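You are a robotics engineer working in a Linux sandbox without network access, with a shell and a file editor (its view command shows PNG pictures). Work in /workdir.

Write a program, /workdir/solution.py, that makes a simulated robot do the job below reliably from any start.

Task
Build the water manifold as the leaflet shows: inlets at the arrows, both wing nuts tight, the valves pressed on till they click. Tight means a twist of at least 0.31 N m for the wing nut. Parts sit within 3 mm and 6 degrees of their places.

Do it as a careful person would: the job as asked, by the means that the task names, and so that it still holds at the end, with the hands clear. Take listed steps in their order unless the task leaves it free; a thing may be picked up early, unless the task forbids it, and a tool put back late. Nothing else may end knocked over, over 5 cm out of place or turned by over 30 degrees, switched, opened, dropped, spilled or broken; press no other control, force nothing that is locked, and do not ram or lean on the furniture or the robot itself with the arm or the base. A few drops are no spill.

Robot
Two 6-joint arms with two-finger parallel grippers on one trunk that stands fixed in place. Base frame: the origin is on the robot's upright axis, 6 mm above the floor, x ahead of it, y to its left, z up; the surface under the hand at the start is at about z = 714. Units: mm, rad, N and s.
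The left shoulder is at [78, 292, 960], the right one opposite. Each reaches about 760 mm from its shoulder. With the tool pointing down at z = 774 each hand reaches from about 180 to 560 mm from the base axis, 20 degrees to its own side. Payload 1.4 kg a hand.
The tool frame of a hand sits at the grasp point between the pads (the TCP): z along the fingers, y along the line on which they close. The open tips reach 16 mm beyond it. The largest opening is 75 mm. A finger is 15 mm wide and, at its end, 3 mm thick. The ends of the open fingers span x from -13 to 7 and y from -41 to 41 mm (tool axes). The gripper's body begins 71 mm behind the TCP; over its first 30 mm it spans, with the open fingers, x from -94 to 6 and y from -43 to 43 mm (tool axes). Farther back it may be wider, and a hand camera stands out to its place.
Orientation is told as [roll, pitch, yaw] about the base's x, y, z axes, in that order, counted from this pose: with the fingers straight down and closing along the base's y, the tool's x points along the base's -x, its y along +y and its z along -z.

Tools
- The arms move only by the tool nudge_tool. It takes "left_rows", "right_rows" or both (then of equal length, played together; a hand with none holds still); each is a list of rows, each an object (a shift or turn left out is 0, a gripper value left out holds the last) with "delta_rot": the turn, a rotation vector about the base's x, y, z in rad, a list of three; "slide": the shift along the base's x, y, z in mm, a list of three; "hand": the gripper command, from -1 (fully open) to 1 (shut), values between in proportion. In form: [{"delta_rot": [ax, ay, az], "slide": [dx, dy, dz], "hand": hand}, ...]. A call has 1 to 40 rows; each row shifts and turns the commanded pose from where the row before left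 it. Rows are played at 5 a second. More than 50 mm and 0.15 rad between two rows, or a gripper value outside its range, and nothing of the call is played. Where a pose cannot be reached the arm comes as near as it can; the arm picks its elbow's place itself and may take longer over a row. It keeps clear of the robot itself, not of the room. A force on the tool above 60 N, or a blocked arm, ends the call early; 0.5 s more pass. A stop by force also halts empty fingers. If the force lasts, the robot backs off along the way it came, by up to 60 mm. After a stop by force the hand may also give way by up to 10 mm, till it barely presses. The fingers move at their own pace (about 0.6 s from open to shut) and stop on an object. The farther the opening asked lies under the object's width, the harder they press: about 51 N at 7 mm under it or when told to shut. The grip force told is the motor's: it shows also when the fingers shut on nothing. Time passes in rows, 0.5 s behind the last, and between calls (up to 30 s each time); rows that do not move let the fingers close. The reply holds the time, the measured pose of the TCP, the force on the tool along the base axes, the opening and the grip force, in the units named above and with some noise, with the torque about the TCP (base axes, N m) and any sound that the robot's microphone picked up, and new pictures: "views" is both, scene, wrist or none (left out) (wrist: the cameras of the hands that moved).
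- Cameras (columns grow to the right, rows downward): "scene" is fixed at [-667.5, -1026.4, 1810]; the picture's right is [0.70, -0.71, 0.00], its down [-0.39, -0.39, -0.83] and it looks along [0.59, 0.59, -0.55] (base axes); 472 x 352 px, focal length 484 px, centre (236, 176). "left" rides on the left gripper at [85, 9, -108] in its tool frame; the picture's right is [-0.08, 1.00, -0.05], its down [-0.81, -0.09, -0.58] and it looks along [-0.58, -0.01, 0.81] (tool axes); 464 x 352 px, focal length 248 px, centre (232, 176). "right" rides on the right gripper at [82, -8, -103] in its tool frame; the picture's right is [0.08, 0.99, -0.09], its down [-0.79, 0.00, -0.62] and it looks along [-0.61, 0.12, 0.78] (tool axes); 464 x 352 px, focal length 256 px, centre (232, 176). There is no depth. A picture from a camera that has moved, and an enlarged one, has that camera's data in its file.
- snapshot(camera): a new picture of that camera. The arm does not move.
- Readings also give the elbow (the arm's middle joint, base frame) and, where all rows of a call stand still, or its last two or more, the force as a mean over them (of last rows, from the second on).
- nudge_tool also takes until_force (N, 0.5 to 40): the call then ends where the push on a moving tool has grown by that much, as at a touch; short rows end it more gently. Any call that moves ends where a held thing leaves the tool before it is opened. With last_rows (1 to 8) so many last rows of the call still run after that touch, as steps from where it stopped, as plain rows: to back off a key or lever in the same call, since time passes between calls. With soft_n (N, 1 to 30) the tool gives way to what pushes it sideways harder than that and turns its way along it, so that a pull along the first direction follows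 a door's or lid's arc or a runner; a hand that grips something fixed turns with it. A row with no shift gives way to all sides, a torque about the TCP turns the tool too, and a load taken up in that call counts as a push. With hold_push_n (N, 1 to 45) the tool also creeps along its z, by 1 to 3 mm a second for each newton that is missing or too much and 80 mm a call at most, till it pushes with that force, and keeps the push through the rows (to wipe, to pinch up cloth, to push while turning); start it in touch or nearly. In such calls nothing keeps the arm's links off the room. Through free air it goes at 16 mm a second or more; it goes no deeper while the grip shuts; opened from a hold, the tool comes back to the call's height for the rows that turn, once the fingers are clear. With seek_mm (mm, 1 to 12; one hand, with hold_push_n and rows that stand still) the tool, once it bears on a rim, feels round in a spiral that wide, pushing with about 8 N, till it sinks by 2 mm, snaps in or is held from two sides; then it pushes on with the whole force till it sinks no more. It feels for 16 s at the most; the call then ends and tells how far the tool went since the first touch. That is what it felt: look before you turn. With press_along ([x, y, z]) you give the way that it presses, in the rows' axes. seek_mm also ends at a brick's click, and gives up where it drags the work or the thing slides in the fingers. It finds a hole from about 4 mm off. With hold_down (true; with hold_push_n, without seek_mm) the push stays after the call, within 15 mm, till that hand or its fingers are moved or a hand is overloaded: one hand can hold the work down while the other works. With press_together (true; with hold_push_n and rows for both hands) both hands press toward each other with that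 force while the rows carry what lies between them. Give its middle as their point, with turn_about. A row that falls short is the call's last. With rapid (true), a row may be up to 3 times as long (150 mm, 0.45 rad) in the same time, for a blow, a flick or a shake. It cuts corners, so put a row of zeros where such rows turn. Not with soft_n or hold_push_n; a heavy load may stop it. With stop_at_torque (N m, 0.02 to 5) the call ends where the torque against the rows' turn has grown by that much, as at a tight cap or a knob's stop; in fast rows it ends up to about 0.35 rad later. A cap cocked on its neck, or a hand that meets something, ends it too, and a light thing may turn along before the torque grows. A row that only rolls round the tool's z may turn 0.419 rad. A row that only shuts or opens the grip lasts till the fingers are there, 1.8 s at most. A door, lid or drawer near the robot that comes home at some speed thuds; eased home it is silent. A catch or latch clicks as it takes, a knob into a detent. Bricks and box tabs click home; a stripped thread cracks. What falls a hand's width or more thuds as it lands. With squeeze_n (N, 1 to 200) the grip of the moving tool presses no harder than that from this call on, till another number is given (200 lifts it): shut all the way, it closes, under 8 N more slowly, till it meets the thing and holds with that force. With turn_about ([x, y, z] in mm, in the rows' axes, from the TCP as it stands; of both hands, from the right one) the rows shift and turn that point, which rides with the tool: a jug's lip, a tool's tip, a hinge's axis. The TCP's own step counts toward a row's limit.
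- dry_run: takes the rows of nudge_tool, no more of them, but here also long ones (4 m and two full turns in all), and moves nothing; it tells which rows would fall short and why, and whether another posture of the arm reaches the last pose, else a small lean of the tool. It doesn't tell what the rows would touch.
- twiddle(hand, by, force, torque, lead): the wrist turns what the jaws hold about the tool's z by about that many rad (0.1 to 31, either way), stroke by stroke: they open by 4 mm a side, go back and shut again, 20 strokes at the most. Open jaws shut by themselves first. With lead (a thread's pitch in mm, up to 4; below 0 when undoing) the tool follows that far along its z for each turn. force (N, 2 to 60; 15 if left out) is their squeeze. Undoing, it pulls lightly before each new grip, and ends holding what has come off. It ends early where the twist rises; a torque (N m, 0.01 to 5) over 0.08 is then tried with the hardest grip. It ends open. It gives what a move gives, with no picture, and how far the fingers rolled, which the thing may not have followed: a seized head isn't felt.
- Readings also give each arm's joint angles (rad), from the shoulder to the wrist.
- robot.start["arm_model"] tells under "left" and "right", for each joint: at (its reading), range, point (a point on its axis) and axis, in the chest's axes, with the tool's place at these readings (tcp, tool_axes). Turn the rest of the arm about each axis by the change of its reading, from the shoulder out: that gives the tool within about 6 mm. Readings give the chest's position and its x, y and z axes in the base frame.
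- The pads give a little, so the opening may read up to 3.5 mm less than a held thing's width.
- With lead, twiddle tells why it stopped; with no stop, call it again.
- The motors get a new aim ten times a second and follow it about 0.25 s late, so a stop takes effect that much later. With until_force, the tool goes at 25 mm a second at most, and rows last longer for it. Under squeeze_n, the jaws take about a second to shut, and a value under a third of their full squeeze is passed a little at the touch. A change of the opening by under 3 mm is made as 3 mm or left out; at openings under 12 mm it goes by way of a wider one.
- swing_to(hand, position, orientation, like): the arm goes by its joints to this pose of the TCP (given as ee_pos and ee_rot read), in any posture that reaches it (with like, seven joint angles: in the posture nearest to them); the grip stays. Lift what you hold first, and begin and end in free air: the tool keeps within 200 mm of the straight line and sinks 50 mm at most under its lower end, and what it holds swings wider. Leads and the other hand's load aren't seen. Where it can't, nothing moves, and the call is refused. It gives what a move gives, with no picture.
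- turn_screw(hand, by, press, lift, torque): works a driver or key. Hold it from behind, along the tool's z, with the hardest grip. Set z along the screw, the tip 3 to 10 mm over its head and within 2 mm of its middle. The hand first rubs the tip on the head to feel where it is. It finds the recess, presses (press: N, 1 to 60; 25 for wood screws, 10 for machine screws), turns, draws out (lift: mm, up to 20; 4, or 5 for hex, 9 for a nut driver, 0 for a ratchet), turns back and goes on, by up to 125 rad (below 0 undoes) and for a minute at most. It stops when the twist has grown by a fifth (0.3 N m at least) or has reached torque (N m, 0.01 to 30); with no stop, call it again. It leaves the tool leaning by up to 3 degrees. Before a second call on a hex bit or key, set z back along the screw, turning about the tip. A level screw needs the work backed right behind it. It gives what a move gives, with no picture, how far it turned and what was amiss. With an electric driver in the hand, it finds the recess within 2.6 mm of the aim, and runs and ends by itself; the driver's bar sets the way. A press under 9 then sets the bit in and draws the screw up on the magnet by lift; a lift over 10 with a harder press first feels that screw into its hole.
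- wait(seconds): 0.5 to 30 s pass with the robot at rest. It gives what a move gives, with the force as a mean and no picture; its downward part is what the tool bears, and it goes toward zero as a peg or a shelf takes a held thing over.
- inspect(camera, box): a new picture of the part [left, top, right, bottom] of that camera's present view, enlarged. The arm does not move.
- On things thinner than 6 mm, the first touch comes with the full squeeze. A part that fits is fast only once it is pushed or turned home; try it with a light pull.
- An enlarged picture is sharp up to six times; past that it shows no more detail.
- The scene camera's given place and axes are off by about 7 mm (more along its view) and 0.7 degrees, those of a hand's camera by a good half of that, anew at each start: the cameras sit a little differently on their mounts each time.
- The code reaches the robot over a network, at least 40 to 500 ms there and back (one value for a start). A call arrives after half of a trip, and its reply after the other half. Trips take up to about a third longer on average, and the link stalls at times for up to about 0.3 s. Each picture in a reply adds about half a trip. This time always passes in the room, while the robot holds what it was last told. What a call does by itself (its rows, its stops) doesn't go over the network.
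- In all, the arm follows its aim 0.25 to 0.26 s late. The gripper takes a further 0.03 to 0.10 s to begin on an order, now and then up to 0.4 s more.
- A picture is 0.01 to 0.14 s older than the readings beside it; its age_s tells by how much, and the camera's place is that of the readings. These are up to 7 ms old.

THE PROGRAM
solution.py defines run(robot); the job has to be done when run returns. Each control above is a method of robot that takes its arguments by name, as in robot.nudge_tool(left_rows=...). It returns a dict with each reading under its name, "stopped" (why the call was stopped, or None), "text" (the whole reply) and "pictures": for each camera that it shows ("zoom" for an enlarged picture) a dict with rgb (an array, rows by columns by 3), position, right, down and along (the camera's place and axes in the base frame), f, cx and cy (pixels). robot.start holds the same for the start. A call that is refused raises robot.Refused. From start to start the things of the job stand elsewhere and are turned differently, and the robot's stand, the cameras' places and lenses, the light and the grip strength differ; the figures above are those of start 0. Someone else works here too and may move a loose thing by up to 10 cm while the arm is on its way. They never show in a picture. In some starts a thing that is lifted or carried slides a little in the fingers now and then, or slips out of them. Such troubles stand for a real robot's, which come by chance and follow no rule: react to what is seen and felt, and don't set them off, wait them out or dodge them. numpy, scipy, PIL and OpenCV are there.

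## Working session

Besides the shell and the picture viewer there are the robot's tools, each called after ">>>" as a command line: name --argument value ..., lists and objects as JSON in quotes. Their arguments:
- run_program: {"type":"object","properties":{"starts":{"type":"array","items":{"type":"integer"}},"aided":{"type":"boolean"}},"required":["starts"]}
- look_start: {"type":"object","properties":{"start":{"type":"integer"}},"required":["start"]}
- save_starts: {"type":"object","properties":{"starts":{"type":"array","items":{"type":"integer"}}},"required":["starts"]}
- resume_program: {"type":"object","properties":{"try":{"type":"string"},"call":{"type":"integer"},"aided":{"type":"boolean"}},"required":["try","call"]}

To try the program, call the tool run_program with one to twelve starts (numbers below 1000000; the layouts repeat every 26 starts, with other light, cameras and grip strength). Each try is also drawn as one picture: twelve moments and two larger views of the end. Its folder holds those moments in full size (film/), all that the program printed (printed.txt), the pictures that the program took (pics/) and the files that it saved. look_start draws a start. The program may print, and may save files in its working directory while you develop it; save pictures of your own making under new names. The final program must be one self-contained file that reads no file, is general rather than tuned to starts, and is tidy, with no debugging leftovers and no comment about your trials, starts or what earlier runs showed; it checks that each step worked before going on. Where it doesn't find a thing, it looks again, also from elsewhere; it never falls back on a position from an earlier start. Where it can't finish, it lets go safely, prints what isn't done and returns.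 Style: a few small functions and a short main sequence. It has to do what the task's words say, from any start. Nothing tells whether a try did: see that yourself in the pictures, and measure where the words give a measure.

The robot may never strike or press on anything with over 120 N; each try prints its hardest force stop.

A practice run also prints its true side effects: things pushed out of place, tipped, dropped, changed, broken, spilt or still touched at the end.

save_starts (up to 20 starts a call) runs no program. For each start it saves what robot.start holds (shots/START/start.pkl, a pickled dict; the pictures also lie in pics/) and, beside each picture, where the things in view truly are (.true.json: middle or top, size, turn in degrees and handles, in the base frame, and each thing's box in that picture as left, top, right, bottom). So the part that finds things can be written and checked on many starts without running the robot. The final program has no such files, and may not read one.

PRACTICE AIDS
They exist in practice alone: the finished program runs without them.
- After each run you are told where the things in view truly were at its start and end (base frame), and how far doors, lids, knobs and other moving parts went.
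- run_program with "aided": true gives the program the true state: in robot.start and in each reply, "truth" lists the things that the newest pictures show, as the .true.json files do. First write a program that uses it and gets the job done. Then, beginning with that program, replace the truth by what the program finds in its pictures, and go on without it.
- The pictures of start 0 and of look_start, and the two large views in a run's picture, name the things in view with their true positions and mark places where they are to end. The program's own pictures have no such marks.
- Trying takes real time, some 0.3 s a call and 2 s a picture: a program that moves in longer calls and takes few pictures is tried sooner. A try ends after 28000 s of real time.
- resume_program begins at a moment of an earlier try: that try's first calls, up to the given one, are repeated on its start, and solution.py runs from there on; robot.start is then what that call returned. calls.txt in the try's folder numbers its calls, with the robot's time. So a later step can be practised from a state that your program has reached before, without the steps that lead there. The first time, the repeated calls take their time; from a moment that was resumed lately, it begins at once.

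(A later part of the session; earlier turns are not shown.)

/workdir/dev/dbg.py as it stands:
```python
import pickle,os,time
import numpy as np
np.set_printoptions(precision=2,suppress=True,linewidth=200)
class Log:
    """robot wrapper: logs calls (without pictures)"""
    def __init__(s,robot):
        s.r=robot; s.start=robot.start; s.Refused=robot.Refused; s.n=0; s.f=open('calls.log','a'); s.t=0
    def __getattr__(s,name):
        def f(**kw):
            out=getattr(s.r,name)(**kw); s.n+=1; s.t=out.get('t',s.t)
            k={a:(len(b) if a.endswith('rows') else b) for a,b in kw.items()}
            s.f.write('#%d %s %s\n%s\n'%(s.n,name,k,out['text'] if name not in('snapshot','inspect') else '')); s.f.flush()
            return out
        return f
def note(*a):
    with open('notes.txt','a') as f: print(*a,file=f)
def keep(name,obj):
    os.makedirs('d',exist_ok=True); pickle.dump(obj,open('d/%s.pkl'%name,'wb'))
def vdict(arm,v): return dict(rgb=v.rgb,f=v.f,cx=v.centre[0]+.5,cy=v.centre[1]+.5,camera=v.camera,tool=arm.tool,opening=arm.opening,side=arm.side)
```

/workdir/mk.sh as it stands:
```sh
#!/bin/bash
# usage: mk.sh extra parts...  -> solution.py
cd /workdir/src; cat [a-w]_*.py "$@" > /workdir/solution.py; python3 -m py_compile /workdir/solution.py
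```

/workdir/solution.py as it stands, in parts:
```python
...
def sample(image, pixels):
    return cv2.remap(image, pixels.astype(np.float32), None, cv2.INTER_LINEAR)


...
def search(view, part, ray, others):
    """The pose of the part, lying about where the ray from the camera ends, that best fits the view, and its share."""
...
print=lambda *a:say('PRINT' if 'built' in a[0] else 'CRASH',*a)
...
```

>>> run_program --starts '[438809,643763,634340,117865,133]'

```text
start 438809: the program ran to its end; ended at 2951 s after 1356 calls; force stops 0; side effects: none; picture: runs/065_start438809/film.png
truly, at the start (base frame, mm): red manifold bar middle [528.0, 140.0, 756.0], turned -175.0 degrees; blue manifold bar middle [564.0, -269.0, 756.0], turned -175.0 degrees; clamp strap middle [565.0, 219.0, 742.0], turned 129.0 degrees; clamp strap middle [618.0, -311.0, 745.0], turned 96.0 degrees; wing nut middle [407.0, 257.0, 740.0], turned -41.0 degrees; wing nut middle [456.0, -328.0, 740.0], turned -123.0 degrees; red valve middle [483.0, 334.0, 727.0], turned 160.0 degrees; red valve middle [552.0, 370.0, 727.0], turned -84.0 degrees; blue valve middle [585.0, -402.0, 759.0], turned -70.0 degrees; blue valve middle [689.0, -448.0, 727.0], turned -86.0 degrees; work light middle [333.0, -757.0, 886.0], turned -39.0 degrees
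truly, at the end (base frame, mm): red manifold bar middle [586.0, -53.0, 779.0], turned -85.0 degrees; blue manifold bar middle [503.0, -60.0, 779.0], turned -85.0 degrees; clamp strap middle [537.0, 31.0, 786.0], turned 95.0 degrees; clamp strap middle [554.0, -159.0, 786.0], turned 95.0 degrees; wing nut middle [536.0, 30.0, 800.0], turned -75.0 degrees; wing nut middle [553.0, -159.0, 800.0], turned -34.0 degrees; red valve middle [578.0, -17.0, 816.0], turned -85.0 degrees; red valve middle [586.0, -106.0, 816.0], turned -85.0 degrees; blue valve middle [502.0, -113.0, 816.0], turned -85.0 degrees; blue valve middle [494.0, -24.0, 816.0], turned -84.0 degrees; work light switch middle [319.0, -774.0, 1064.0], turned to 25.0 degrees (shut -25.0, open 25.0)
truly, parts that move: work light switch turns from -25 (shut) to 25 (open) degrees: 25 at the start, 25 to 25 on the way, 25 at the end

start 643763: the program ran to its end; ended at 2223 s after 1199 calls; force stops 0; side effects: none; picture: runs/065_start643763/film.png
truly, at the start (base frame, mm): red manifold bar middle [511.0, 264.0, 760.0], turned -174.0 degrees; blue manifold bar middle [555.0, -144.0, 760.0], turned -174.0 degrees; clamp strap middle [531.0, 322.0, 749.0], turned 98.0 degrees; clamp strap middle [601.0, -193.0, 749.0], turned 90.0 degrees; wing nut middle [416.0, 373.0, 743.0], turned 152.0 degrees; wing nut middle [529.0, -249.0, 743.0], turned -143.0 degrees; red valve middle [539.0, 442.0, 731.0], turned -83.0 degrees; red valve middle [587.0, 452.0, 737.0], turned 118.0 degrees; blue valve middle [603.0, -230.0, 763.0], turned -80.0 degrees; blue valve middle [758.0, -255.0, 731.0], turned 164.0 degrees; work light middle [334.0, -637.0, 890.0], turned -38.0 degrees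; manifold backboard middle [533.0, 60.0, 771.0], turned -84.0 degrees; manifold job board middle [533.0, 60.0, 734.0], turned -84.0 degrees
truly, at the end (base frame, mm): red manifold bar middle [573.0, 72.0, 783.0], turned -84.0 degrees; blue manifold bar middle [489.0, 63.0, 783.0], turned -84.0 degrees; clamp strap middle [522.0, 154.0, 790.0], turned 96.0 degrees; clamp strap middle [541.0, -36.0, 790.0], turned 96.0 degrees; wing nut middle [521.0, 153.0, 804.0], turned 157.0 degrees; wing nut middle [542.0, -35.0, 804.0], turned 159.0 degrees; red valve middle [564.0, 108.0, 820.0], turned -84.0 degrees; red valve middle [573.0, 19.0, 820.0], turned -85.0 degrees; blue valve middle [490.0, 10.0, 820.0], turned -83.0 degrees; blue valve middle [480.0, 100.0, 820.0], turned -84.0 degrees; work light switch middle [321.0, -653.0, 1068.0], turned to 25.0 degrees (shut -25.0, open 25.0); work light middle [334.0, -637.0, 890.0], turned -38.0 degrees
truly, parts that move: work light switch turns from -25 (shut) to 25 (open) degrees: 25 at the start, 25 to 25 on the way, 25 at the end

start 634340: the program ran to its end; ended at 2163 s after 1092 calls; force stops 0; side effects: none; picture: runs/065_start634340/film.png
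truly, at the start (base frame, mm): red manifold bar middle [457.0, -234.0, 760.0], turned -180.0 degrees; blue manifold bar middle [455.0, 176.0, 760.0], turned -180.0 degrees; clamp strap middle [499.0, 233.0, 749.0], turned -90.0 degrees; clamp strap middle [499.0, -312.0, 746.0], turned -73.0 degrees; wing nut middle [374.0, 338.0, 732.0], turned -40.0 degrees; wing nut middle [390.0, -326.0, 743.0], turned -9.0 degrees; red valve middle [478.0, 353.0, 739.0], turned 32.0 degrees; red valve middle [559.0, 361.0, 731.0], turned 83.0 degrees; blue valve middle [463.0, -362.0, 763.0], turned -74.0 degrees; blue valve middle [573.0, -405.0, 740.0], turned -37.0 degrees; manifold backboard middle [456.0, -29.0, 771.0], turned -90.0 degrees; work light middle [187.0, -703.0, 890.0], turned -44.0 degrees; manifold job board middle [456.0, -29.0, 734.0], turned -90.0 degrees; work light battery middle [93.0, -805.0, 1036.0], turned -44.0 degrees
truly, at the end (base frame, mm): red manifold bar middle [499.0, -20.0, 783.0], turned -90.0 degrees; blue manifold bar middle [415.0, -22.0, 783.0], turned -90.0 degrees; clamp strap middle [457.0, 66.0, 790.0], turned -90.0 degrees; clamp strap middle [458.0, -124.0, 790.0], turned -90.0 degrees; wing nut middle [456.0, 66.0, 804.0], turned 64.0 degrees; wing nut middle [457.0, -124.0, 804.0], turned -59.0 degrees; red valve middle [493.0, 17.0, 820.0], turned -90.0 degrees; red valve middle [494.0, -73.0, 820.0], turned -90.0 degrees; blue valve middle [410.0, -75.0, 820.0], turned -90.0 degrees; blue valve middle [410.0, 15.0, 820.0], turned -90.0 degrees; work light battery middle [93.0, -805.0, 1036.0], turned -44.0 degrees; work light middle [187.0, -703.0, 890.0], turned -44.0 degrees

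start 117865: the program ran to its end; ended at 2977 s after 1538 calls; force stops 0; side effects: none; picture: runs/065_start117865/film.png
truly, at the start (base frame, mm): red manifold bar middle [528.0, 140.0, 756.0], turned -175.0 degrees; blue manifold bar middle [564.0, -269.0, 756.0], turned -175.0 degrees; clamp strap middle [565.0, 219.0, 745.0], turned 129.0 degrees; clamp strap middle [618.0, -311.0, 745.0], turned 96.0 degrees; wing nut middle [407.0, 257.0, 740.0], turned -41.0 degrees; wing nut middle [456.0, -328.0, 740.0], turned -123.0 degrees; red valve middle [480.0, 333.0, 727.0], turned 164.0 degrees; red valve middle [570.0, 318.0, 731.0], turned 110.0 degrees; blue valve middle [585.0, -402.0, 759.0], turned -70.0 degrees; blue valve middle [679.0, -435.0, 727.0], turned -83.0 degrees; work light middle [333.0, -757.0, 886.0], turned -39.0 degrees; manifold backboard middle [546.0, -65.0, 767.0], turned -85.0 degrees; work light battery middle [247.0, -867.0, 1032.0], turned -39.0 degrees; manifold job board middle [546.0, -65.0, 730.0], turned -85.0 degrees
truly, at the end (base frame, mm): red manifold bar middle [586.0, -51.0, 779.0], turned -85.0 degrees; blue manifold bar middle [502.0, -59.0, 779.0], turned -85.0 degrees; clamp strap middle [537.0, 31.0, 786.0], turned 95.0 degrees; clamp strap middle [553.0, -159.0, 786.0], turned 95.0 degrees; wing nut middle [536.0, 31.0, 800.0], turned -71.0 degrees; wing nut middle [553.0, -159.0, 800.0], turned 152.0 degrees; red valve middle [585.0, -105.0, 816.0], turned -85.0 degrees; red valve middle [578.0, -15.0, 816.0], turned -86.0 degrees; blue valve middle [502.0, -112.0, 816.0], turned -85.0 degrees; blue valve middle [494.0, -22.0, 816.0], turned -85.0 degrees; work light switch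 middle [319.0, -774.0, 1064.0], turned to 25.0 degrees (shut -25.0, open 25.0)
truly, parts that move: work light switch turns from -25 (shut) to 25 (open) degrees: 25 at the start, 25 to 25 on the way, 25 at the end

start 133: the program ran to its end; ended at 2464 s after 1243 calls; force stops 0; side effects: none; picture: runs/065_start133/film.png
truly, at the start (base frame, mm): red manifold bar middle [511.0, 264.0, 760.0], turned -174.0 degrees; blue manifold bar middle [555.0, -144.0, 760.0], turned -174.0 degrees; clamp strap middle [531.0, 322.0, 749.0], turned 98.0 degrees; clamp strap middle [601.0, -193.0, 749.0], turned 90.0 degrees; wing nut middle [415.0, 373.0, 743.0], turned 152.0 degrees; wing nut middle [529.0, -249.0, 743.0], turned -143.0 degrees; red valve middle [539.0, 443.0, 731.0], turned -79.0 degrees; red valve middle [583.0, 453.0, 737.0], turned 124.0 degrees; blue valve middle [603.0, -230.0, 763.0], turned -80.0 degrees; blue valve middle [765.0, -256.0, 731.0], turned 163.0 degrees; work light middle [334.0, -637.0, 890.0], turned -38.0 degrees; manifold backboard middle [533.0, 60.0, 771.0], turned -84.0 degrees; manifold job board middle [533.0, 60.0, 734.0], turned -84.0 degrees
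truly, at the end (base frame, mm): red manifold bar middle [569.0, 70.0, 783.0], turned -84.0 degrees; blue manifold bar middle [485.0, 61.0, 783.0], turned -84.0 degrees; clamp strap middle [518.0, 151.0, 790.0], turned 96.0 degrees; clamp strap middle [537.0, -38.0, 790.0], turned 96.0 degrees; wing nut middle [518.0, 151.0, 804.0], turned -26.0 degrees; wing nut middle [537.0, -38.0, 804.0], turned 159.0 degrees; red valve middle [560.0, 106.0, 820.0], turned -84.0 degrees; red valve middle [569.0, 17.0, 820.0], turned -85.0 degrees; blue valve middle [485.0, 8.0, 820.0], turned -84.0 degrees; blue valve middle [476.0, 98.0, 820.0], turned -84.0 degrees; work light middle [334.0, -637.0, 890.0], turned -38.0 degrees
```

```bash
cd /workdir && for s in 438809 117865; do echo $s; grep RISE runs/065_start$s/notes.txt | head -4 | cut -c1-80; done; echo short lifts: $(cat runs/065_*/notes.txt | grep RISE | tr -d '[]' | awk '$6<-8' | wc -l) of $(cat runs/065_*/notes.txt | grep -c RISE); for s in 643763 133; do echo $s; grep PUSH runs/065_start$s/notes.txt | tr -d '[]' | awk '{printf "%s%s(%d,%d) ",$4,$5,$6,$7}'; echo; done; grep "search wing nut" runs/065_start634340/notes.txt | head -8 | cut -c1-100; grep -h CRASH runs/065_*/notes.txt | cut -c1-100; ./mk.sh; md5sum solution.py old/solution_065.py; python3 - <<'E'
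import glob,re,random
tried={int(m[1]) for d in glob.glob('/workdir/runs/*')+glob.glob('/workdir/shots/*') if (m:=re.search(r'(?:start|shots/)(\d+)',d))}
r=random.SystemRandom(); out=[]
for L in r.sample(range(26),12):
    while (n:=26*r.randrange(100,38000)+L) in tried: pass
    out.append(n)
print(out,[n%26 for n in out])
E
```

```text
438809
#64 t168 RISE [-1.2 0.8 -6.7 0.1 0.5 0.3] load 13.1
#116 t280 RISE [9.0 -1.0 13.0 -1.1 -1.9 0.5] load 10.8
#230 t554 RISE [-1.3 0.2 2.2 0.0 0.5 0.0] load 11.7
#284 t677 RISE [-1.8 0.2 -5.5 0.1 0.6 0.0] load 1.0
117865
#75 t164 RISE [2.4 2.2 7.5 0.6 -0.8 -0.0] load 6.5
#141 t291 RISE [-1.2 1.1 -0.2 0.4 0.4 0.2] load 7.1
#327 t663 RISE [-1.0 3.1 -0.8 1.1 0.2 0.3] load 5.3
#385 t774 RISE [-1.0 0.0 3.3 -0.0 0.3 0.0] load 5.9
short lifts: 0 of 92
643763
bluevalve(184,-363) bluevalve(158,-392) bluevalve(142,-414) 
133
bluevalve(184,-364) bluevalve(160,-410) 
#40 t90 search wing nut [-65.5 -287.0 4.4 90.0 9.5 -9.5] 0.75 vis 0.94
#41 t90 search wing nut [-97.2 -132.8 14.0 124.1 -0.1 103.9] 0.20 vis 0.80
#50 t113 search wing nut [181.6 -158.2 -9.9 79.1 -21.3 -155.8] 0.64 vis 0.60
#51 t113 search wing nut [192.4 -489.8 -5.2 115.4 -15.5 117.7] 0.16 vis 1.00
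#52 t113 search wing nut [156.2 -239.4 -10.3 124.3 -2.3 168.8] 0.26 vis 0.98
#53 t113 search wing nut [99.8 -366.7 5.0 117.6 1.0 108.1] 0.30 vis 0.24
#61 t138 search wing nut [-72.1 374.7 -7.1 70.6 -23.7 -42.0] 0.59 vis 1.00
#557 t1109 search wing nut [-60.1 311.0 -3.9 0.4 -1.6 43.5] 0.81 vis 0.80
#534 t1044 CRASH A wing nut slipped from the fingers; looking for it.
#175 t371 CRASH A strap slipped from the fingers; looking for it.
#850 t1566 CRASH A red valve slipped from the fingers; looking for it.
2ae9c43ec7d4924f3074901741fe6f08  solution.py
2ae9c43ec7d4924f3074901741fe6f08  old/solution_065.py
[278933, 292720, 66269, 690273, 419748, 553491, 262878, 150741, 279008, 931438, 925606, 740558] [5, 12, 21, 25, 4, 3, 18, 19, 2, 14, 6, 0]
```

>>> run_program --starts '[278933,292720,66269,690273,419748,553491,262878,150741,279008,931438,925606,740558]'

```text
start 278933: the program ran to its end; ended at 3049 s after 1446 calls; force stops 0; side effects: none; picture: runs/066_start278933/film.png
truly, at the start (base frame, mm): red manifold bar middle [520.0, 107.0, 765.0], turned 179.0 degrees; blue manifold bar middle [511.0, -303.0, 765.0], turned 179.0 degrees; clamp strap middle [567.0, 155.0, 755.0], turned 81.0 degrees; clamp strap middle [555.0, -361.0, 755.0], turned -77.0 degrees; wing nut middle [454.0, 213.0, 749.0], turned 8.0 degrees; wing nut middle [425.0, -355.0, 749.0], turned 127.0 degrees; red valve middle [496.0, 301.0, 737.0], turned 174.0 degrees; red valve middle [584.0, 226.0, 752.0], turned 178.0 degrees; blue valve middle [549.0, -398.0, 769.0], turned -77.0 degrees; blue valve middle [663.0, -409.0, 742.0], turned -16.0 degrees; work light middle [229.0, -764.0, 895.0], turned -45.0 degrees; manifold backboard middle [516.0, -98.0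, 776.0], turned -91.0 degrees; manifold job board middle [516.0, -98.0, 739.0], turned -91.0 degrees
truly, at the end (base frame, mm): red manifold bar middle [557.0, -91.0, 788.0], turned -91.0 degrees; blue manifold bar middle [473.0, -89.0, 788.0], turned -91.0 degrees; clamp strap middle [516.0, -3.0, 795.0], turned 89.0 degrees; clamp strap middle [512.0, -193.0, 795.0], turned -92.0 degrees; wing nut middle [516.0, -3.0, 810.0], turned 25.0 degrees; wing nut middle [513.0, -193.0, 810.0], turned 132.0 degrees; red valve middle [553.0, -54.0, 826.0], turned -89.0 degrees; red valve middle [551.0, -144.0, 826.0], turned -91.0 degrees; blue valve middle [467.0, -142.0, 826.0], turned -92.0 degrees; blue valve middle [469.0, -52.0, 826.0], turned -90.0 degrees
The manifold is built: both wing nuts are tight and all four valves have clicked.

start 292720: the program ran to its end; ended at 1921 s after 1011 calls; force stops 0; side effects: none; picture: runs/066_start292720/film.png
truly, at the start (base frame, mm): red manifold bar middle [416.0, 204.0, 763.0], turned -177.0 degrees; blue manifold bar middle [436.0, -206.0, 763.0], turned -177.0 degrees; clamp strap middle [458.0, 263.0, 753.0], turned 93.0 degrees; clamp strap middle [487.0, -276.0, 750.0], turned 106.0 degrees; wing nut middle [364.0, 292.0, 747.0], turned 96.0 degrees; wing nut middle [331.0, -293.0, 747.0], turned 22.0 degrees; red valve middle [436.0, 360.0, 749.0], turned 65.0 degrees; red valve middle [562.0, 309.0, 735.0], turned 11.0 degrees; blue valve middle [462.0, -342.0, 767.0], turned -106.0 degrees; blue valve middle [582.0, -305.0, 747.0], turned 0.0 degrees; manifold backboard middle [426.0, -1.0, 774.0], turned -87.0 degrees; manifold job board middle [426.0, -1.0, 737.0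], turned -87.0 degrees; work light middle [186.0, -685.0, 893.0], turned -41.0 degrees; manifold leaflet middle [693.0, 37.0, 857.0], turned -87.0 degrees
truly, at the end (base frame, mm): red manifold bar middle [468.0, 9.0, 786.0], turned -87.0 degrees; blue manifold bar middle [384.0, 6.0, 786.0], turned -87.0 degrees; clamp strap middle [421.0, 94.0, 793.0], turned 92.0 degrees; clamp strap middle [430.0, -96.0, 793.0], turned 92.0 degrees; wing nut middle [421.0, 94.0, 808.0], turned -130.0 degrees; wing nut middle [430.0, -95.0, 808.0], turned -117.0 degrees; red valve middle [461.0, 45.0, 824.0], turned -87.0 degrees; red valve middle [194.0, -43.0, 56.0], turned -15.0 degrees; blue valve middle [462.0, -342.0, 767.0], turned -106.0 degrees; blue valve middle [637.0, -279.0, 735.0], turned -165.0 degrees; work light middle [186.0, -685.0, 893.0], turned -41.0 degrees
A red valve slipped from the fingers; looking for it.
Stopped: a red valve was not found. Not fitted: red valve, blue valve, blue valve

start 66269: the program ran to its end; ended at 2249 s after 1111 calls; force stops 0; side effects: none; picture: runs/066_start66269/film.png
truly, at the start (base frame, mm): red manifold bar middle [469.0, -320.0, 756.0], turned 1.0 degrees; blue manifold bar middle [460.0, 90.0, 756.0], turned 1.0 degrees; clamp strap middle [509.0, 140.0, 746.0], turned -97.0 degrees; clamp strap middle [515.0, -376.0, 746.0], turned -89.0 degrees; wing nut middle [383.0, 276.0, 725.0], turned 180.0 degrees; wing nut middle [406.0, -399.0, 740.0], turned -141.0 degrees; red valve middle [488.0, 274.0, 728.0], turned 80.0 degrees; red valve middle [567.0, 271.0, 728.0], turned -55.0 degrees; blue valve middle [496.0, -407.0, 760.0], turned -100.0 degrees; blue valve middle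 [590.0, -486.0, 738.0], turned -51.0 degrees; manifold backboard middle [464.0, -115.0, 768.0], turned -89.0 degrees; manifold job board middle [464.0, -115.0, 730.0], turned -89.0 degrees
truly, at the end (base frame, mm): red manifold bar middle [507.0, -106.0, 779.0], turned -89.0 degrees; blue manifold bar middle [423.0, -108.0, 779.0], turned -89.0 degrees; clamp strap middle [463.0, -20.0, 787.0], turned -89.0 degrees; clamp strap middle [466.0, -210.0, 787.0], turned -89.0 degrees; wing nut middle [463.0, -20.0, 801.0], turned 109.0 degrees; wing nut middle [467.0, -210.0, 801.0], turned 78.0 degrees; red valve middle [503.0, -159.0, 817.0], turned -89.0 degrees; red valve middle [501.0, -70.0, 817.0], turned -87.0 degrees; blue valve middle [419.0, -161.0, 817.0], turned -89.0 degrees; blue valve middle [417.0, -71.0, 817.0], turned -88.0 degrees; work light switch middle [192.0, -808.0, 1065.0], turned to 25.0 degrees (shut -25.0, open 25.0)
truly, parts that move: work light switch turns from -25 (shut) to 25 (open) degrees: 25 at the start, 25 to 25 on the way, 25 at the end
A red valve slipped from the fingers; looking for it.
A blue valve slipped from the fingers; looking for it.
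The manifold is built: both wing nuts are tight and all four valves have clicked.

start 690273: the program ran to its end; ended at 2196 s after 1027 calls; force stops 0; side effects: none; picture: runs/066_start690273/film.png
truly, at the start (base frame, mm): red manifold bar middle [452.0, 242.0, 767.0], turned -178.0 degrees; blue manifold bar middle [468.0, -167.0, 767.0], turned -178.0 degrees; clamp strap middle [491.0, 314.0, 753.0], turned -109.0 degrees; clamp strap middle [514.0, -218.0, 757.0], turned 84.0 degrees; wing nut middle [374.0, 310.0, 751.0], turned -175.0 degrees; wing nut middle [375.0, -251.0, 751.0], turned -34.0 degrees; red valve middle [426.0, 430.0, 739.0], turned -166.0 degrees; red valve middle [508.0, 424.0, 739.0], turned 107.0 degrees; blue valve middle [490.0, -273.0, 771.0], turned -79.0 degrees; blue valve middle [549.0, -276.0, 771.0], turned -107.0 degrees; work light middle [213.0, -644.0, 898.0], turned -42.0 degrees; manifold backboard middle [460.0, 37.0, 779.0], turned -88.0 degrees; manifold job board middle [460.0, 37.0, 741.0], turned -88.0 degrees; work light battery middle [123.0, -750.0, 1044.0], turned -42.0 degrees
truly, at the end (base frame, mm): red manifold bar middle [502.0, 47.0, 790.0], turned -88.0 degrees; blue manifold bar middle [418.0, 44.0, 790.0], turned -88.0 degrees; clamp strap middle [457.0, 132.0, 798.0], turned -88.0 degrees; clamp strap middle [463.0, -58.0, 798.0], turned 92.0 degrees; wing nut middle [457.0, 132.0, 812.0], turned 145.0 degrees; wing nut middle [464.0, -58.0, 812.0], turned -174.0 degrees; red valve middle [495.0, 84.0, 828.0], turned -88.0 degrees; red valve middle [499.0, -6.0, 828.0], turned -88.0 degrees; blue valve middle [415.0, -9.0, 828.0], turned -88.0 degrees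; blue valve middle [412.0, 81.0, 828.0], turned -88.0 degrees; work light battery middle [123.0, -750.0, 1044.0], turned -42.0 degrees; work light middle [213.0, -644.0, 898.0], turned -42.0 degrees
The manifold is built: both wing nuts are tight and all four valves have clicked.

start 419748: the program ran to its end; ended at 1970 s after 1040 calls; force stops 0; side effects: none; picture: runs/066_start419748/film.png
truly, at the start (base frame, mm): red manifold bar middle [416.0, 129.0, 761.0], turned -176.0 degrees; blue manifold bar middle [443.0, -280.0, 761.0], turned -176.0 degrees; clamp strap middle [452.0, 204.0, 750.0], turned 92.0 degrees; clamp strap middle [497.0, -331.0, 750.0], turned -92.0 degrees; wing nut middle [348.0, 297.0, 730.0], turned -123.0 degrees; wing nut middle [359.0, -329.0, 745.0], turned -25.0 degrees; red valve middle [423.0, 277.0, 747.0], turned -6.0 degrees; red valve middle [472.0, 314.0, 732.0], turned 118.0 degrees; blue valve middle [472.0, -407.0, 764.0], turned -99.0 degrees; blue valve middle [581.0, -483.0, 732.0], turned 120.0 degrees; manifold backboard middle [429.0, -75.0, 772.0], turned -86.0 degrees; manifold job board middle [429.0, -75.0, 735.0], turned -86.0 degrees
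truly, at the end (base frame, mm): red manifold bar middle [472.0, -63.0, 784.0], turned -86.0 degrees; blue manifold bar middle [387.0, -69.0, 784.0], turned -86.0 degrees; clamp strap middle [424.0, 20.0, 791.0], turned 93.0 degrees; clamp strap middle [435.0, -170.0, 791.0], turned -87.0 degrees; wing nut middle [424.0, 20.0, 806.0], turned -152.0 degrees; wing nut middle [436.0, -170.0, 806.0], turned -79.0 degrees; red valve middle [464.0, -27.0, 821.0], turned -85.0 degrees; red valve middle [470.0, -117.0, 821.0], turned -86.0 degrees; blue valve middle [386.0, -122.0, 821.0], turned -87.0 degrees; blue valve middle [380.0, -32.0, 821.0], turned -86.0 degrees
The manifold is built: both wing nuts are tight and all four valves have clicked.

start 553491: the program ran to its end; ended at 2980 s after 1553 calls; force stops 0; side effects: none; picture: runs/066_start553491/film.png
truly, at the start (base frame, mm): red manifold bar middle [511.0, 264.0, 760.0], turned -174.0 degrees; blue manifold bar middle [555.0, -144.0, 760.0], turned -174.0 degrees; clamp strap middle [531.0, 322.0, 749.0], turned 98.0 degrees; clamp strap middle [601.0, -193.0, 749.0], turned 90.0 degrees; wing nut middle [416.0, 373.0, 743.0], turned 152.0 degrees; wing nut middle [529.0, -249.0, 743.0], turned -143.0 degrees; red valve middle [538.0, 442.0, 731.0], turned -84.0 degrees; red valve middle [586.0, 449.0, 740.0], turned 86.0 degrees; blue valve middle [603.0, -230.0, 763.0], turned -80.0 degrees; blue valve middle [745.0, -262.0, 731.0], turned 163.0 degrees; work light middle [334.0, -637.0, 890.0], turned -38.0 degrees
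truly, at the end (base frame, mm): red manifold bar middle [573.0, 72.0, 783.0], turned -84.0 degrees; blue manifold bar middle [490.0, 64.0, 783.0], turned -84.0 degrees; clamp strap middle [523.0, 154.0, 790.0], turned 96.0 degrees; clamp strap middle [542.0, -35.0, 790.0], turned -84.0 degrees; wing nut middle [523.0, 154.0, 804.0], turned 131.0 degrees; wing nut middle [543.0, -35.0, 804.0], turned -19.0 degrees; red valve middle [564.0, 108.0, 820.0], turned -84.0 degrees; red valve middle [574.0, 19.0, 820.0], turned -84.0 degrees; blue valve middle [491.0, 11.0, 820.0], turned -84.0 degrees; blue valve middle [481.0, 100.0, 820.0], turned -85.0 degrees; work light switch middle [321.0, -653.0, 1068.0], turned to 25.0 degrees (shut -25.0, open 25.0); work light middle [334.0, -637.0, 890.0], turned -38.0 degrees
truly, parts that move: work light switch turns from -25 (shut) to 25 (open) degrees: 25 at the start, 25 to 25 on the way, 25 at the end
The manifold is built: both wing nuts are tight and all four valves have clicked.

start 262878: the program ran to its end; ended at 2281 s after 1059 calls; force stops 0; side effects: none; picture: runs/066_start262878/film.png
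truly, at the start (base frame, mm): red manifold bar middle [457.0, -234.0, 760.0], turned -180.0 degrees; blue manifold bar middle [455.0, 176.0, 760.0], turned -180.0 degrees; clamp strap middle [499.0, 233.0, 749.0], turned -90.0 degrees; clamp strap middle [499.0, -312.0, 746.0], turned -73.0 degrees; wing nut middle [374.0, 338.0, 732.0], turned -40.0 degrees; wing nut middle [390.0, -326.0, 743.0], turned -9.0 degrees; red valve middle [479.0, 348.0, 740.0], turned 43.0 degrees; red valve middle [561.0, 353.0, 737.0], turned 83.0 degrees; blue valve middle [463.0, -362.0, 763.0], turned -74.0 degrees; blue valve middle [573.0, -394.0, 744.0], turned -61.0 degrees; manifold backboard middle [456.0, -29.0, 771.0], turned -90.0 degrees; manifold job board middle [456.0, -29.0, 734.0], turned -90.0 degrees
truly, at the end (base frame, mm): red manifold bar middle [498.0, -20.0, 783.0], turned -90.0 degrees; blue manifold bar middle [414.0, -22.0, 783.0], turned -90.0 degrees; clamp strap middle [455.0, 66.0, 790.0], turned -90.0 degrees; clamp strap middle [457.0, -125.0, 790.0], turned -90.0 degrees; wing nut middle [455.0, 66.0, 804.0], turned -89.0 degrees; wing nut middle [456.0, -124.0, 804.0], turned 12.0 degrees; red valve middle [492.0, 17.0, 820.0], turned -91.0 degrees; red valve middle [493.0, -73.0, 820.0], turned -90.0 degrees; blue valve middle [409.0, -75.0, 820.0], turned -90.0 degrees; blue valve middle [409.0, 15.0, 820.0], turned -90.0 degrees
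The manifold is built: both wing nuts are tight and all four valves have clicked.

start 150741: the program ran to its end; ended at 2053 s after 1058 calls; force stops 0; side effects: none; picture: runs/066_start150741/film.png
truly, at the start (base frame, mm): red manifold bar middle [454.0, 276.0, 768.0], turned -178.0 degrees; blue manifold bar middle [467.0, -133.0, 768.0], turned -178.0 degrees; clamp strap middle [500.0, 349.0, 758.0], turned 100.0 degrees; clamp strap middle [514.0, -189.0, 758.0], turned -88.0 degrees; wing nut middle [382.0, 461.0, 737.0], turned -119.0 degrees; wing nut middle [360.0, -199.0, 752.0], turned 145.0 degrees; red valve middle [402.0, 372.0, 755.0], turned -135.0 degrees; red valve middle [466.0, 493.0, 740.0], turned 27.0 degrees; blue valve middle [472.0, -245.0, 772.0], turned -97.0 degrees; blue valve middle [589.0, -300.0, 748.0], turned -53.0 degrees; work light middle [209.0, -608.0, 898.0], turned -42.0 degrees; manifold backboard middle [460.0, 71.0, 779.0], turned -88.0 degrees; manifold job board middle [460.0, 71.0, 742.0], turned -88.0 degrees
truly, at the end (base frame, mm): red manifold bar middle [502.0, 82.0, 791.0], turned -88.0 degrees; blue manifold bar middle [418.0, 79.0, 791.0], turned -88.0 degrees; clamp strap middle [458.0, 167.0, 798.0], turned 91.0 degrees; clamp strap middle [463.0, -23.0, 798.0], turned -89.0 degrees; wing nut middle [457.0, 167.0, 813.0], turned -149.0 degrees; wing nut middle [463.0, -23.0, 813.0], turned 1.0 degrees; red valve middle [496.0, 119.0, 829.0], turned -88.0 degrees; red valve middle [499.0, 29.0, 829.0], turned -89.0 degrees; blue valve middle [415.0, 26.0, 829.0], turned -88.0 degrees; blue valve middle [412.0, 116.0, 829.0], turned -90.0 degrees; work light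 middle [209.0, -608.0, 898.0], turned -42.0 degrees
The manifold is built: both wing nuts are tight and all four valves have clicked.

start 279008: the program ran to its end; ended at 2241 s after 1059 calls; force stops 1, the hardest at 60 N; side effects: none; picture: runs/066_start279008/film.png
truly, at the start (base frame, mm): red manifold bar middle [421.0, 71.0, 755.0], turned 175.0 degrees; blue manifold bar middle [384.0, -338.0, 755.0], turned 175.0 degrees; clamp strap middle [489.0, 109.0, 745.0], turned -95.0 degrees; clamp strap middle [429.0, -403.0, 742.0], turned -73.0 degrees; wing nut middle [352.0, 250.0, 724.0], turned -111.0 degrees; wing nut middle [291.0, -407.0, 739.0], turned 7.0 degrees; red valve middle [420.0, 273.0, 727.0], turned 95.0 degrees; red valve middle [496.0, 234.0, 735.0], turned 103.0 degrees; blue valve middle [399.0, -473.0, 759.0], turned -98.0 degrees; blue valve middle [457.0, -466.0, 759.0], turned -82.0 degrees; manifold backboard middle [402.0, -133.0, 767.0], turned -95.0 degrees
truly, at the end (base frame, mm): red manifold bar middle [445.0, -129.0, 778.0], turned -95.0 degrees; blue manifold bar middle [362.0, -122.0, 778.0], turned -95.0 degrees; clamp strap middle [411.0, -39.0, 785.0], turned -96.0 degrees; clamp strap middle [393.0, -228.0, 785.0], turned -96.0 degrees; wing nut middle [411.0, -39.0, 800.0], turned -74.0 degrees; wing nut middle [394.0, -228.0, 800.0], turned -98.0 degrees; red valve middle [436.0, -182.0, 816.0], turned -95.0 degrees; red valve middle [444.0, -92.0, 816.0], turned -95.0 degrees; blue valve middle [352.0, -174.0, 816.0], turned -95.0 degrees; blue valve middle [360.0, -85.0, 816.0], turned -95.0 degrees; manifold backboard middle [403.0, -134.0, 767.0], turned -95.0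 degrees
A wing nut slipped from the fingers; looking for it.
A wing nut slipped from the fingers; looking for it.
The manifold is built: both wing nuts are tight and all four valves have clicked.

start 931438: the program ran to its end; ended at 2089 s after 1067 calls; force stops 0; side effects: none; picture: runs/066_start931438/film.png
truly, at the start (base frame, mm): red manifold bar middle [399.0, -241.0, 750.0], turned 176.0 degrees; blue manifold bar middle [426.0, 169.0, 750.0], turned 176.0 degrees; clamp strap middle [480.0, 235.0, 740.0], turned 88.0 degrees; clamp strap middle [434.0, -322.0, 736.0], turned 95.0 degrees; wing nut middle [347.0, 345.0, 719.0], turned -164.0 degrees; wing nut middle [309.0, -297.0, 734.0], turned 43.0 degrees; red valve middle [461.0, 377.0, 722.0], turned -125.0 degrees; red valve middle [552.0, 281.0, 739.0], turned -1.0 degrees; blue valve middle [412.0, -381.0, 754.0], turned -88.0 degrees; blue valve middle [496.0, -347.0, 739.0], turned 62.0 degrees; manifold backboard middle [413.0, -36.0, 762.0], turned -94.0 degrees; manifold job board middle [413.0, -36.0, 724.0], turned -94.0 degrees; manifold leaflet middle [674.0, -105.0, 844.0], turned -93.0 degrees
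truly, at the end (base frame, mm): red manifold bar middle [456.0, -30.0, 773.0], turned -94.0 degrees; blue manifold bar middle [372.0, -24.0, 773.0], turned -94.0 degrees; clamp strap middle [419.0, 59.0, 780.0], turned 86.0 degrees; clamp strap middle [408.0, -130.0, 780.0], turned 86.0 degrees; wing nut middle [420.0, 59.0, 795.0], turned 132.0 degrees; wing nut middle [407.0, -130.0, 795.0], turned -116.0 degrees; red valve middle [454.0, 7.0, 811.0], turned -93.0 degrees; red valve middle [447.0, -82.0, 811.0], turned -95.0 degrees; blue valve middle [363.0, -77.0, 811.0], turned -92.0 degrees; blue valve middle [370.0, 13.0, 811.0], turned -95.0 degrees; work light battery release button middle [-52.0, -746.0, 1027.0], slid to -0.0 (shut 0.0, open 3.0); work light battery middle [-5.0, -783.0, 1027.0], turned -48.0 degrees
truly, parts that move: work light battery release button slides from 0 (shut) to 3 (open) mm: -0 at the start, -0 to -0 on the way, -0 at the end
A wing nut slipped from the fingers; looking for it.
A wing nut slipped from the fingers; looking for it.
The manifold is built: both wing nuts are tight and all four valves have clicked.

start 925606: the program ran to its end; ended at 2320 s after 1111 calls; force stops 0; side effects: none; picture: runs/066_start925606/film.png
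truly, at the start (base frame, mm): red manifold bar middle [410.0, 222.0, 752.0], turned -175.0 degrees; blue manifold bar middle [444.0, -186.0, 752.0], turned -175.0 degrees; clamp strap middle [446.0, 276.0, 742.0], turned -76.0 degrees; clamp strap middle [500.0, -227.0, 742.0], turned 96.0 degrees; wing nut middle [287.0, 323.0, 736.0], turned -103.0 degrees; wing nut middle [394.0, -252.0, 736.0], turned 143.0 degrees; red valve middle [411.0, 325.0, 739.0], turned 37.0 degrees; red valve middle [499.0, 403.0, 724.0], turned -78.0 degrees; blue valve middle [499.0, -282.0, 756.0], turned -63.0 degrees; blue valve middle [538.0, -387.0, 724.0], turned 73.0 degrees; manifold backboard middle [427.0, 18.0, 764.0], turned -85.0 degrees; manifold job board middle [427.0, 18.0, 726.0], turned -85.0 degrees; work light middle [210.0, -673.0, 883.0], turned -39.0 degrees; manifold leaflet middle [681.0, 152.0, 847.0], turned -85.0 degrees; work light battery middle [124.0, -782.0, 1029.0], turned -39.0 degrees
truly, at the end (base frame, mm): red manifold bar middle [468.0, 31.0, 775.0], turned -85.0 degrees; blue manifold bar middle [384.0, 24.0, 775.0], turned -85.0 degrees; clamp strap middle [420.0, 113.0, 783.0], turned -86.0 degrees; clamp strap middle [435.0, -76.0, 783.0], turned 94.0 degrees; wing nut middle [419.0, 113.0, 797.0], turned 69.0 degrees; wing nut middle [434.0, -76.0, 797.0], turned -13.0 degrees; red valve middle [468.0, -23.0, 813.0], turned -84.0 degrees; red valve middle [460.0, 67.0, 813.0], turned -87.0 degrees; blue valve middle [384.0, -29.0, 813.0], turned -86.0 degrees; blue valve middle [376.0, 60.0, 813.0], turned -84.0 degrees; work light battery middle [124.0, -782.0, 1029.0], turned -39.0 degrees; work light middle [210.0, -673.0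, 883.0], turned -39.0 degrees
The manifold is built: both wing nuts are tight and all four valves have clicked.

start 740558: the program ran to its end; ended at 2552 s after 1286 calls; force stops 0; side effects: none; picture: runs/066_start740558/film.png
truly, at the start (base frame, mm): red manifold bar middle [402.0, 173.0, 752.0], turned -178.0 degrees; blue manifold bar middle [415.0, -237.0, 752.0], turned -178.0 degrees; clamp strap middle [426.0, 224.0, 742.0], turned 89.0 degrees; clamp strap middle [455.0, -297.0, 742.0], turned 93.0 degrees; wing nut middle [288.0, 261.0, 736.0], turned -115.0 degrees; wing nut middle [318.0, -321.0, 736.0], turned -37.0 degrees; red valve middle [342.0, 349.0, 724.0], turned -86.0 degrees; red valve middle [457.0, 287.0, 739.0], turned 143.0 degrees; blue valve middle [472.0, -338.0, 756.0], turned -80.0 degrees; blue valve middle [585.0, -351.0, 724.0], turned -15.0 degrees; manifold backboard middle [409.0, -32.0, 763.0], turned -88.0 degrees; manifold job board middle [409.0, -32.0, 726.0], turned -88.0 degrees; work light middle [158.0, -712.0, 882.0], turned -42.0 degrees
truly, at the end (base frame, mm): red manifold bar middle [452.0, -21.0, 775.0], turned -88.0 degrees; blue manifold bar middle [368.0, -24.0, 775.0], turned -88.0 degrees; clamp strap middle [407.0, 64.0, 782.0], turned 91.0 degrees; clamp strap middle [412.0, -126.0, 782.0], turned 91.0 degrees; wing nut middle [407.0, 64.0, 797.0], turned -75.0 degrees; wing nut middle [413.0, -126.0, 797.0], turned 116.0 degrees; red valve middle [446.0, 16.0, 813.0], turned -88.0 degrees; red valve middle [448.0, -74.0, 813.0], turned -90.0 degrees; blue valve middle [364.0, -78.0, 813.0], turned -87.0 degrees; blue valve middle [362.0, 12.0, 813.0],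 turned -88.0 degrees
A wing nut slipped from the fingers; looking for it.
A wing nut slipped from the fingers; looking for it.
A wing nut slipped from the fingers; looking for it.
A wing nut slipped from the fingers; looking for it.
A wing nut slipped from the fingers; looking for it.
The manifold is built: both wing nuts are tight and all four valves have clicked.
```

```bash
cd /workdir && md5sum solution.py old/solution_065.py && wc -l solution.py && python3 -m py_compile solution.py && echo compiled && grep -nE "open\(|truth|pickle|imwrite|\.save\(|np\.load|imread" solution.py; grep -n "^def run" -A40 solution.py; ls
```

```text
2ae9c43ec7d4924f3074901741fe6f08  solution.py
2ae9c43ec7d4924f3074901741fe6f08  old/solution_065.py
1644 solution.py
compiled
1247:    def open(self):
1255:        self.open()
1444:    hold.open()
1635:def run(robot):
1636-    job = Job(robot)
1637-    try:
1638-        get_bearings(job)
1639-        build(job)
1640-        print("The manifold is built: both wing nuts are tight and all four valves have clicked.")
1641-    except (Trouble, robot.Refused) as trouble:
1642-        print(f"Stopped: {trouble}. Not fitted:", ", ".join(part.name for part in job.parts if not part.fitted))
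1643-    finally:
1644-        withdraw(job)
__pycache__
dev
j.py
mk.sh
mo.py
mo2.py
mont.py
mp.py
mq.py
n.sh
old
pics
resume.txt
runs
s.py
sheet.py
shots
solution.py
src
start0
truth.py
v.sh
```

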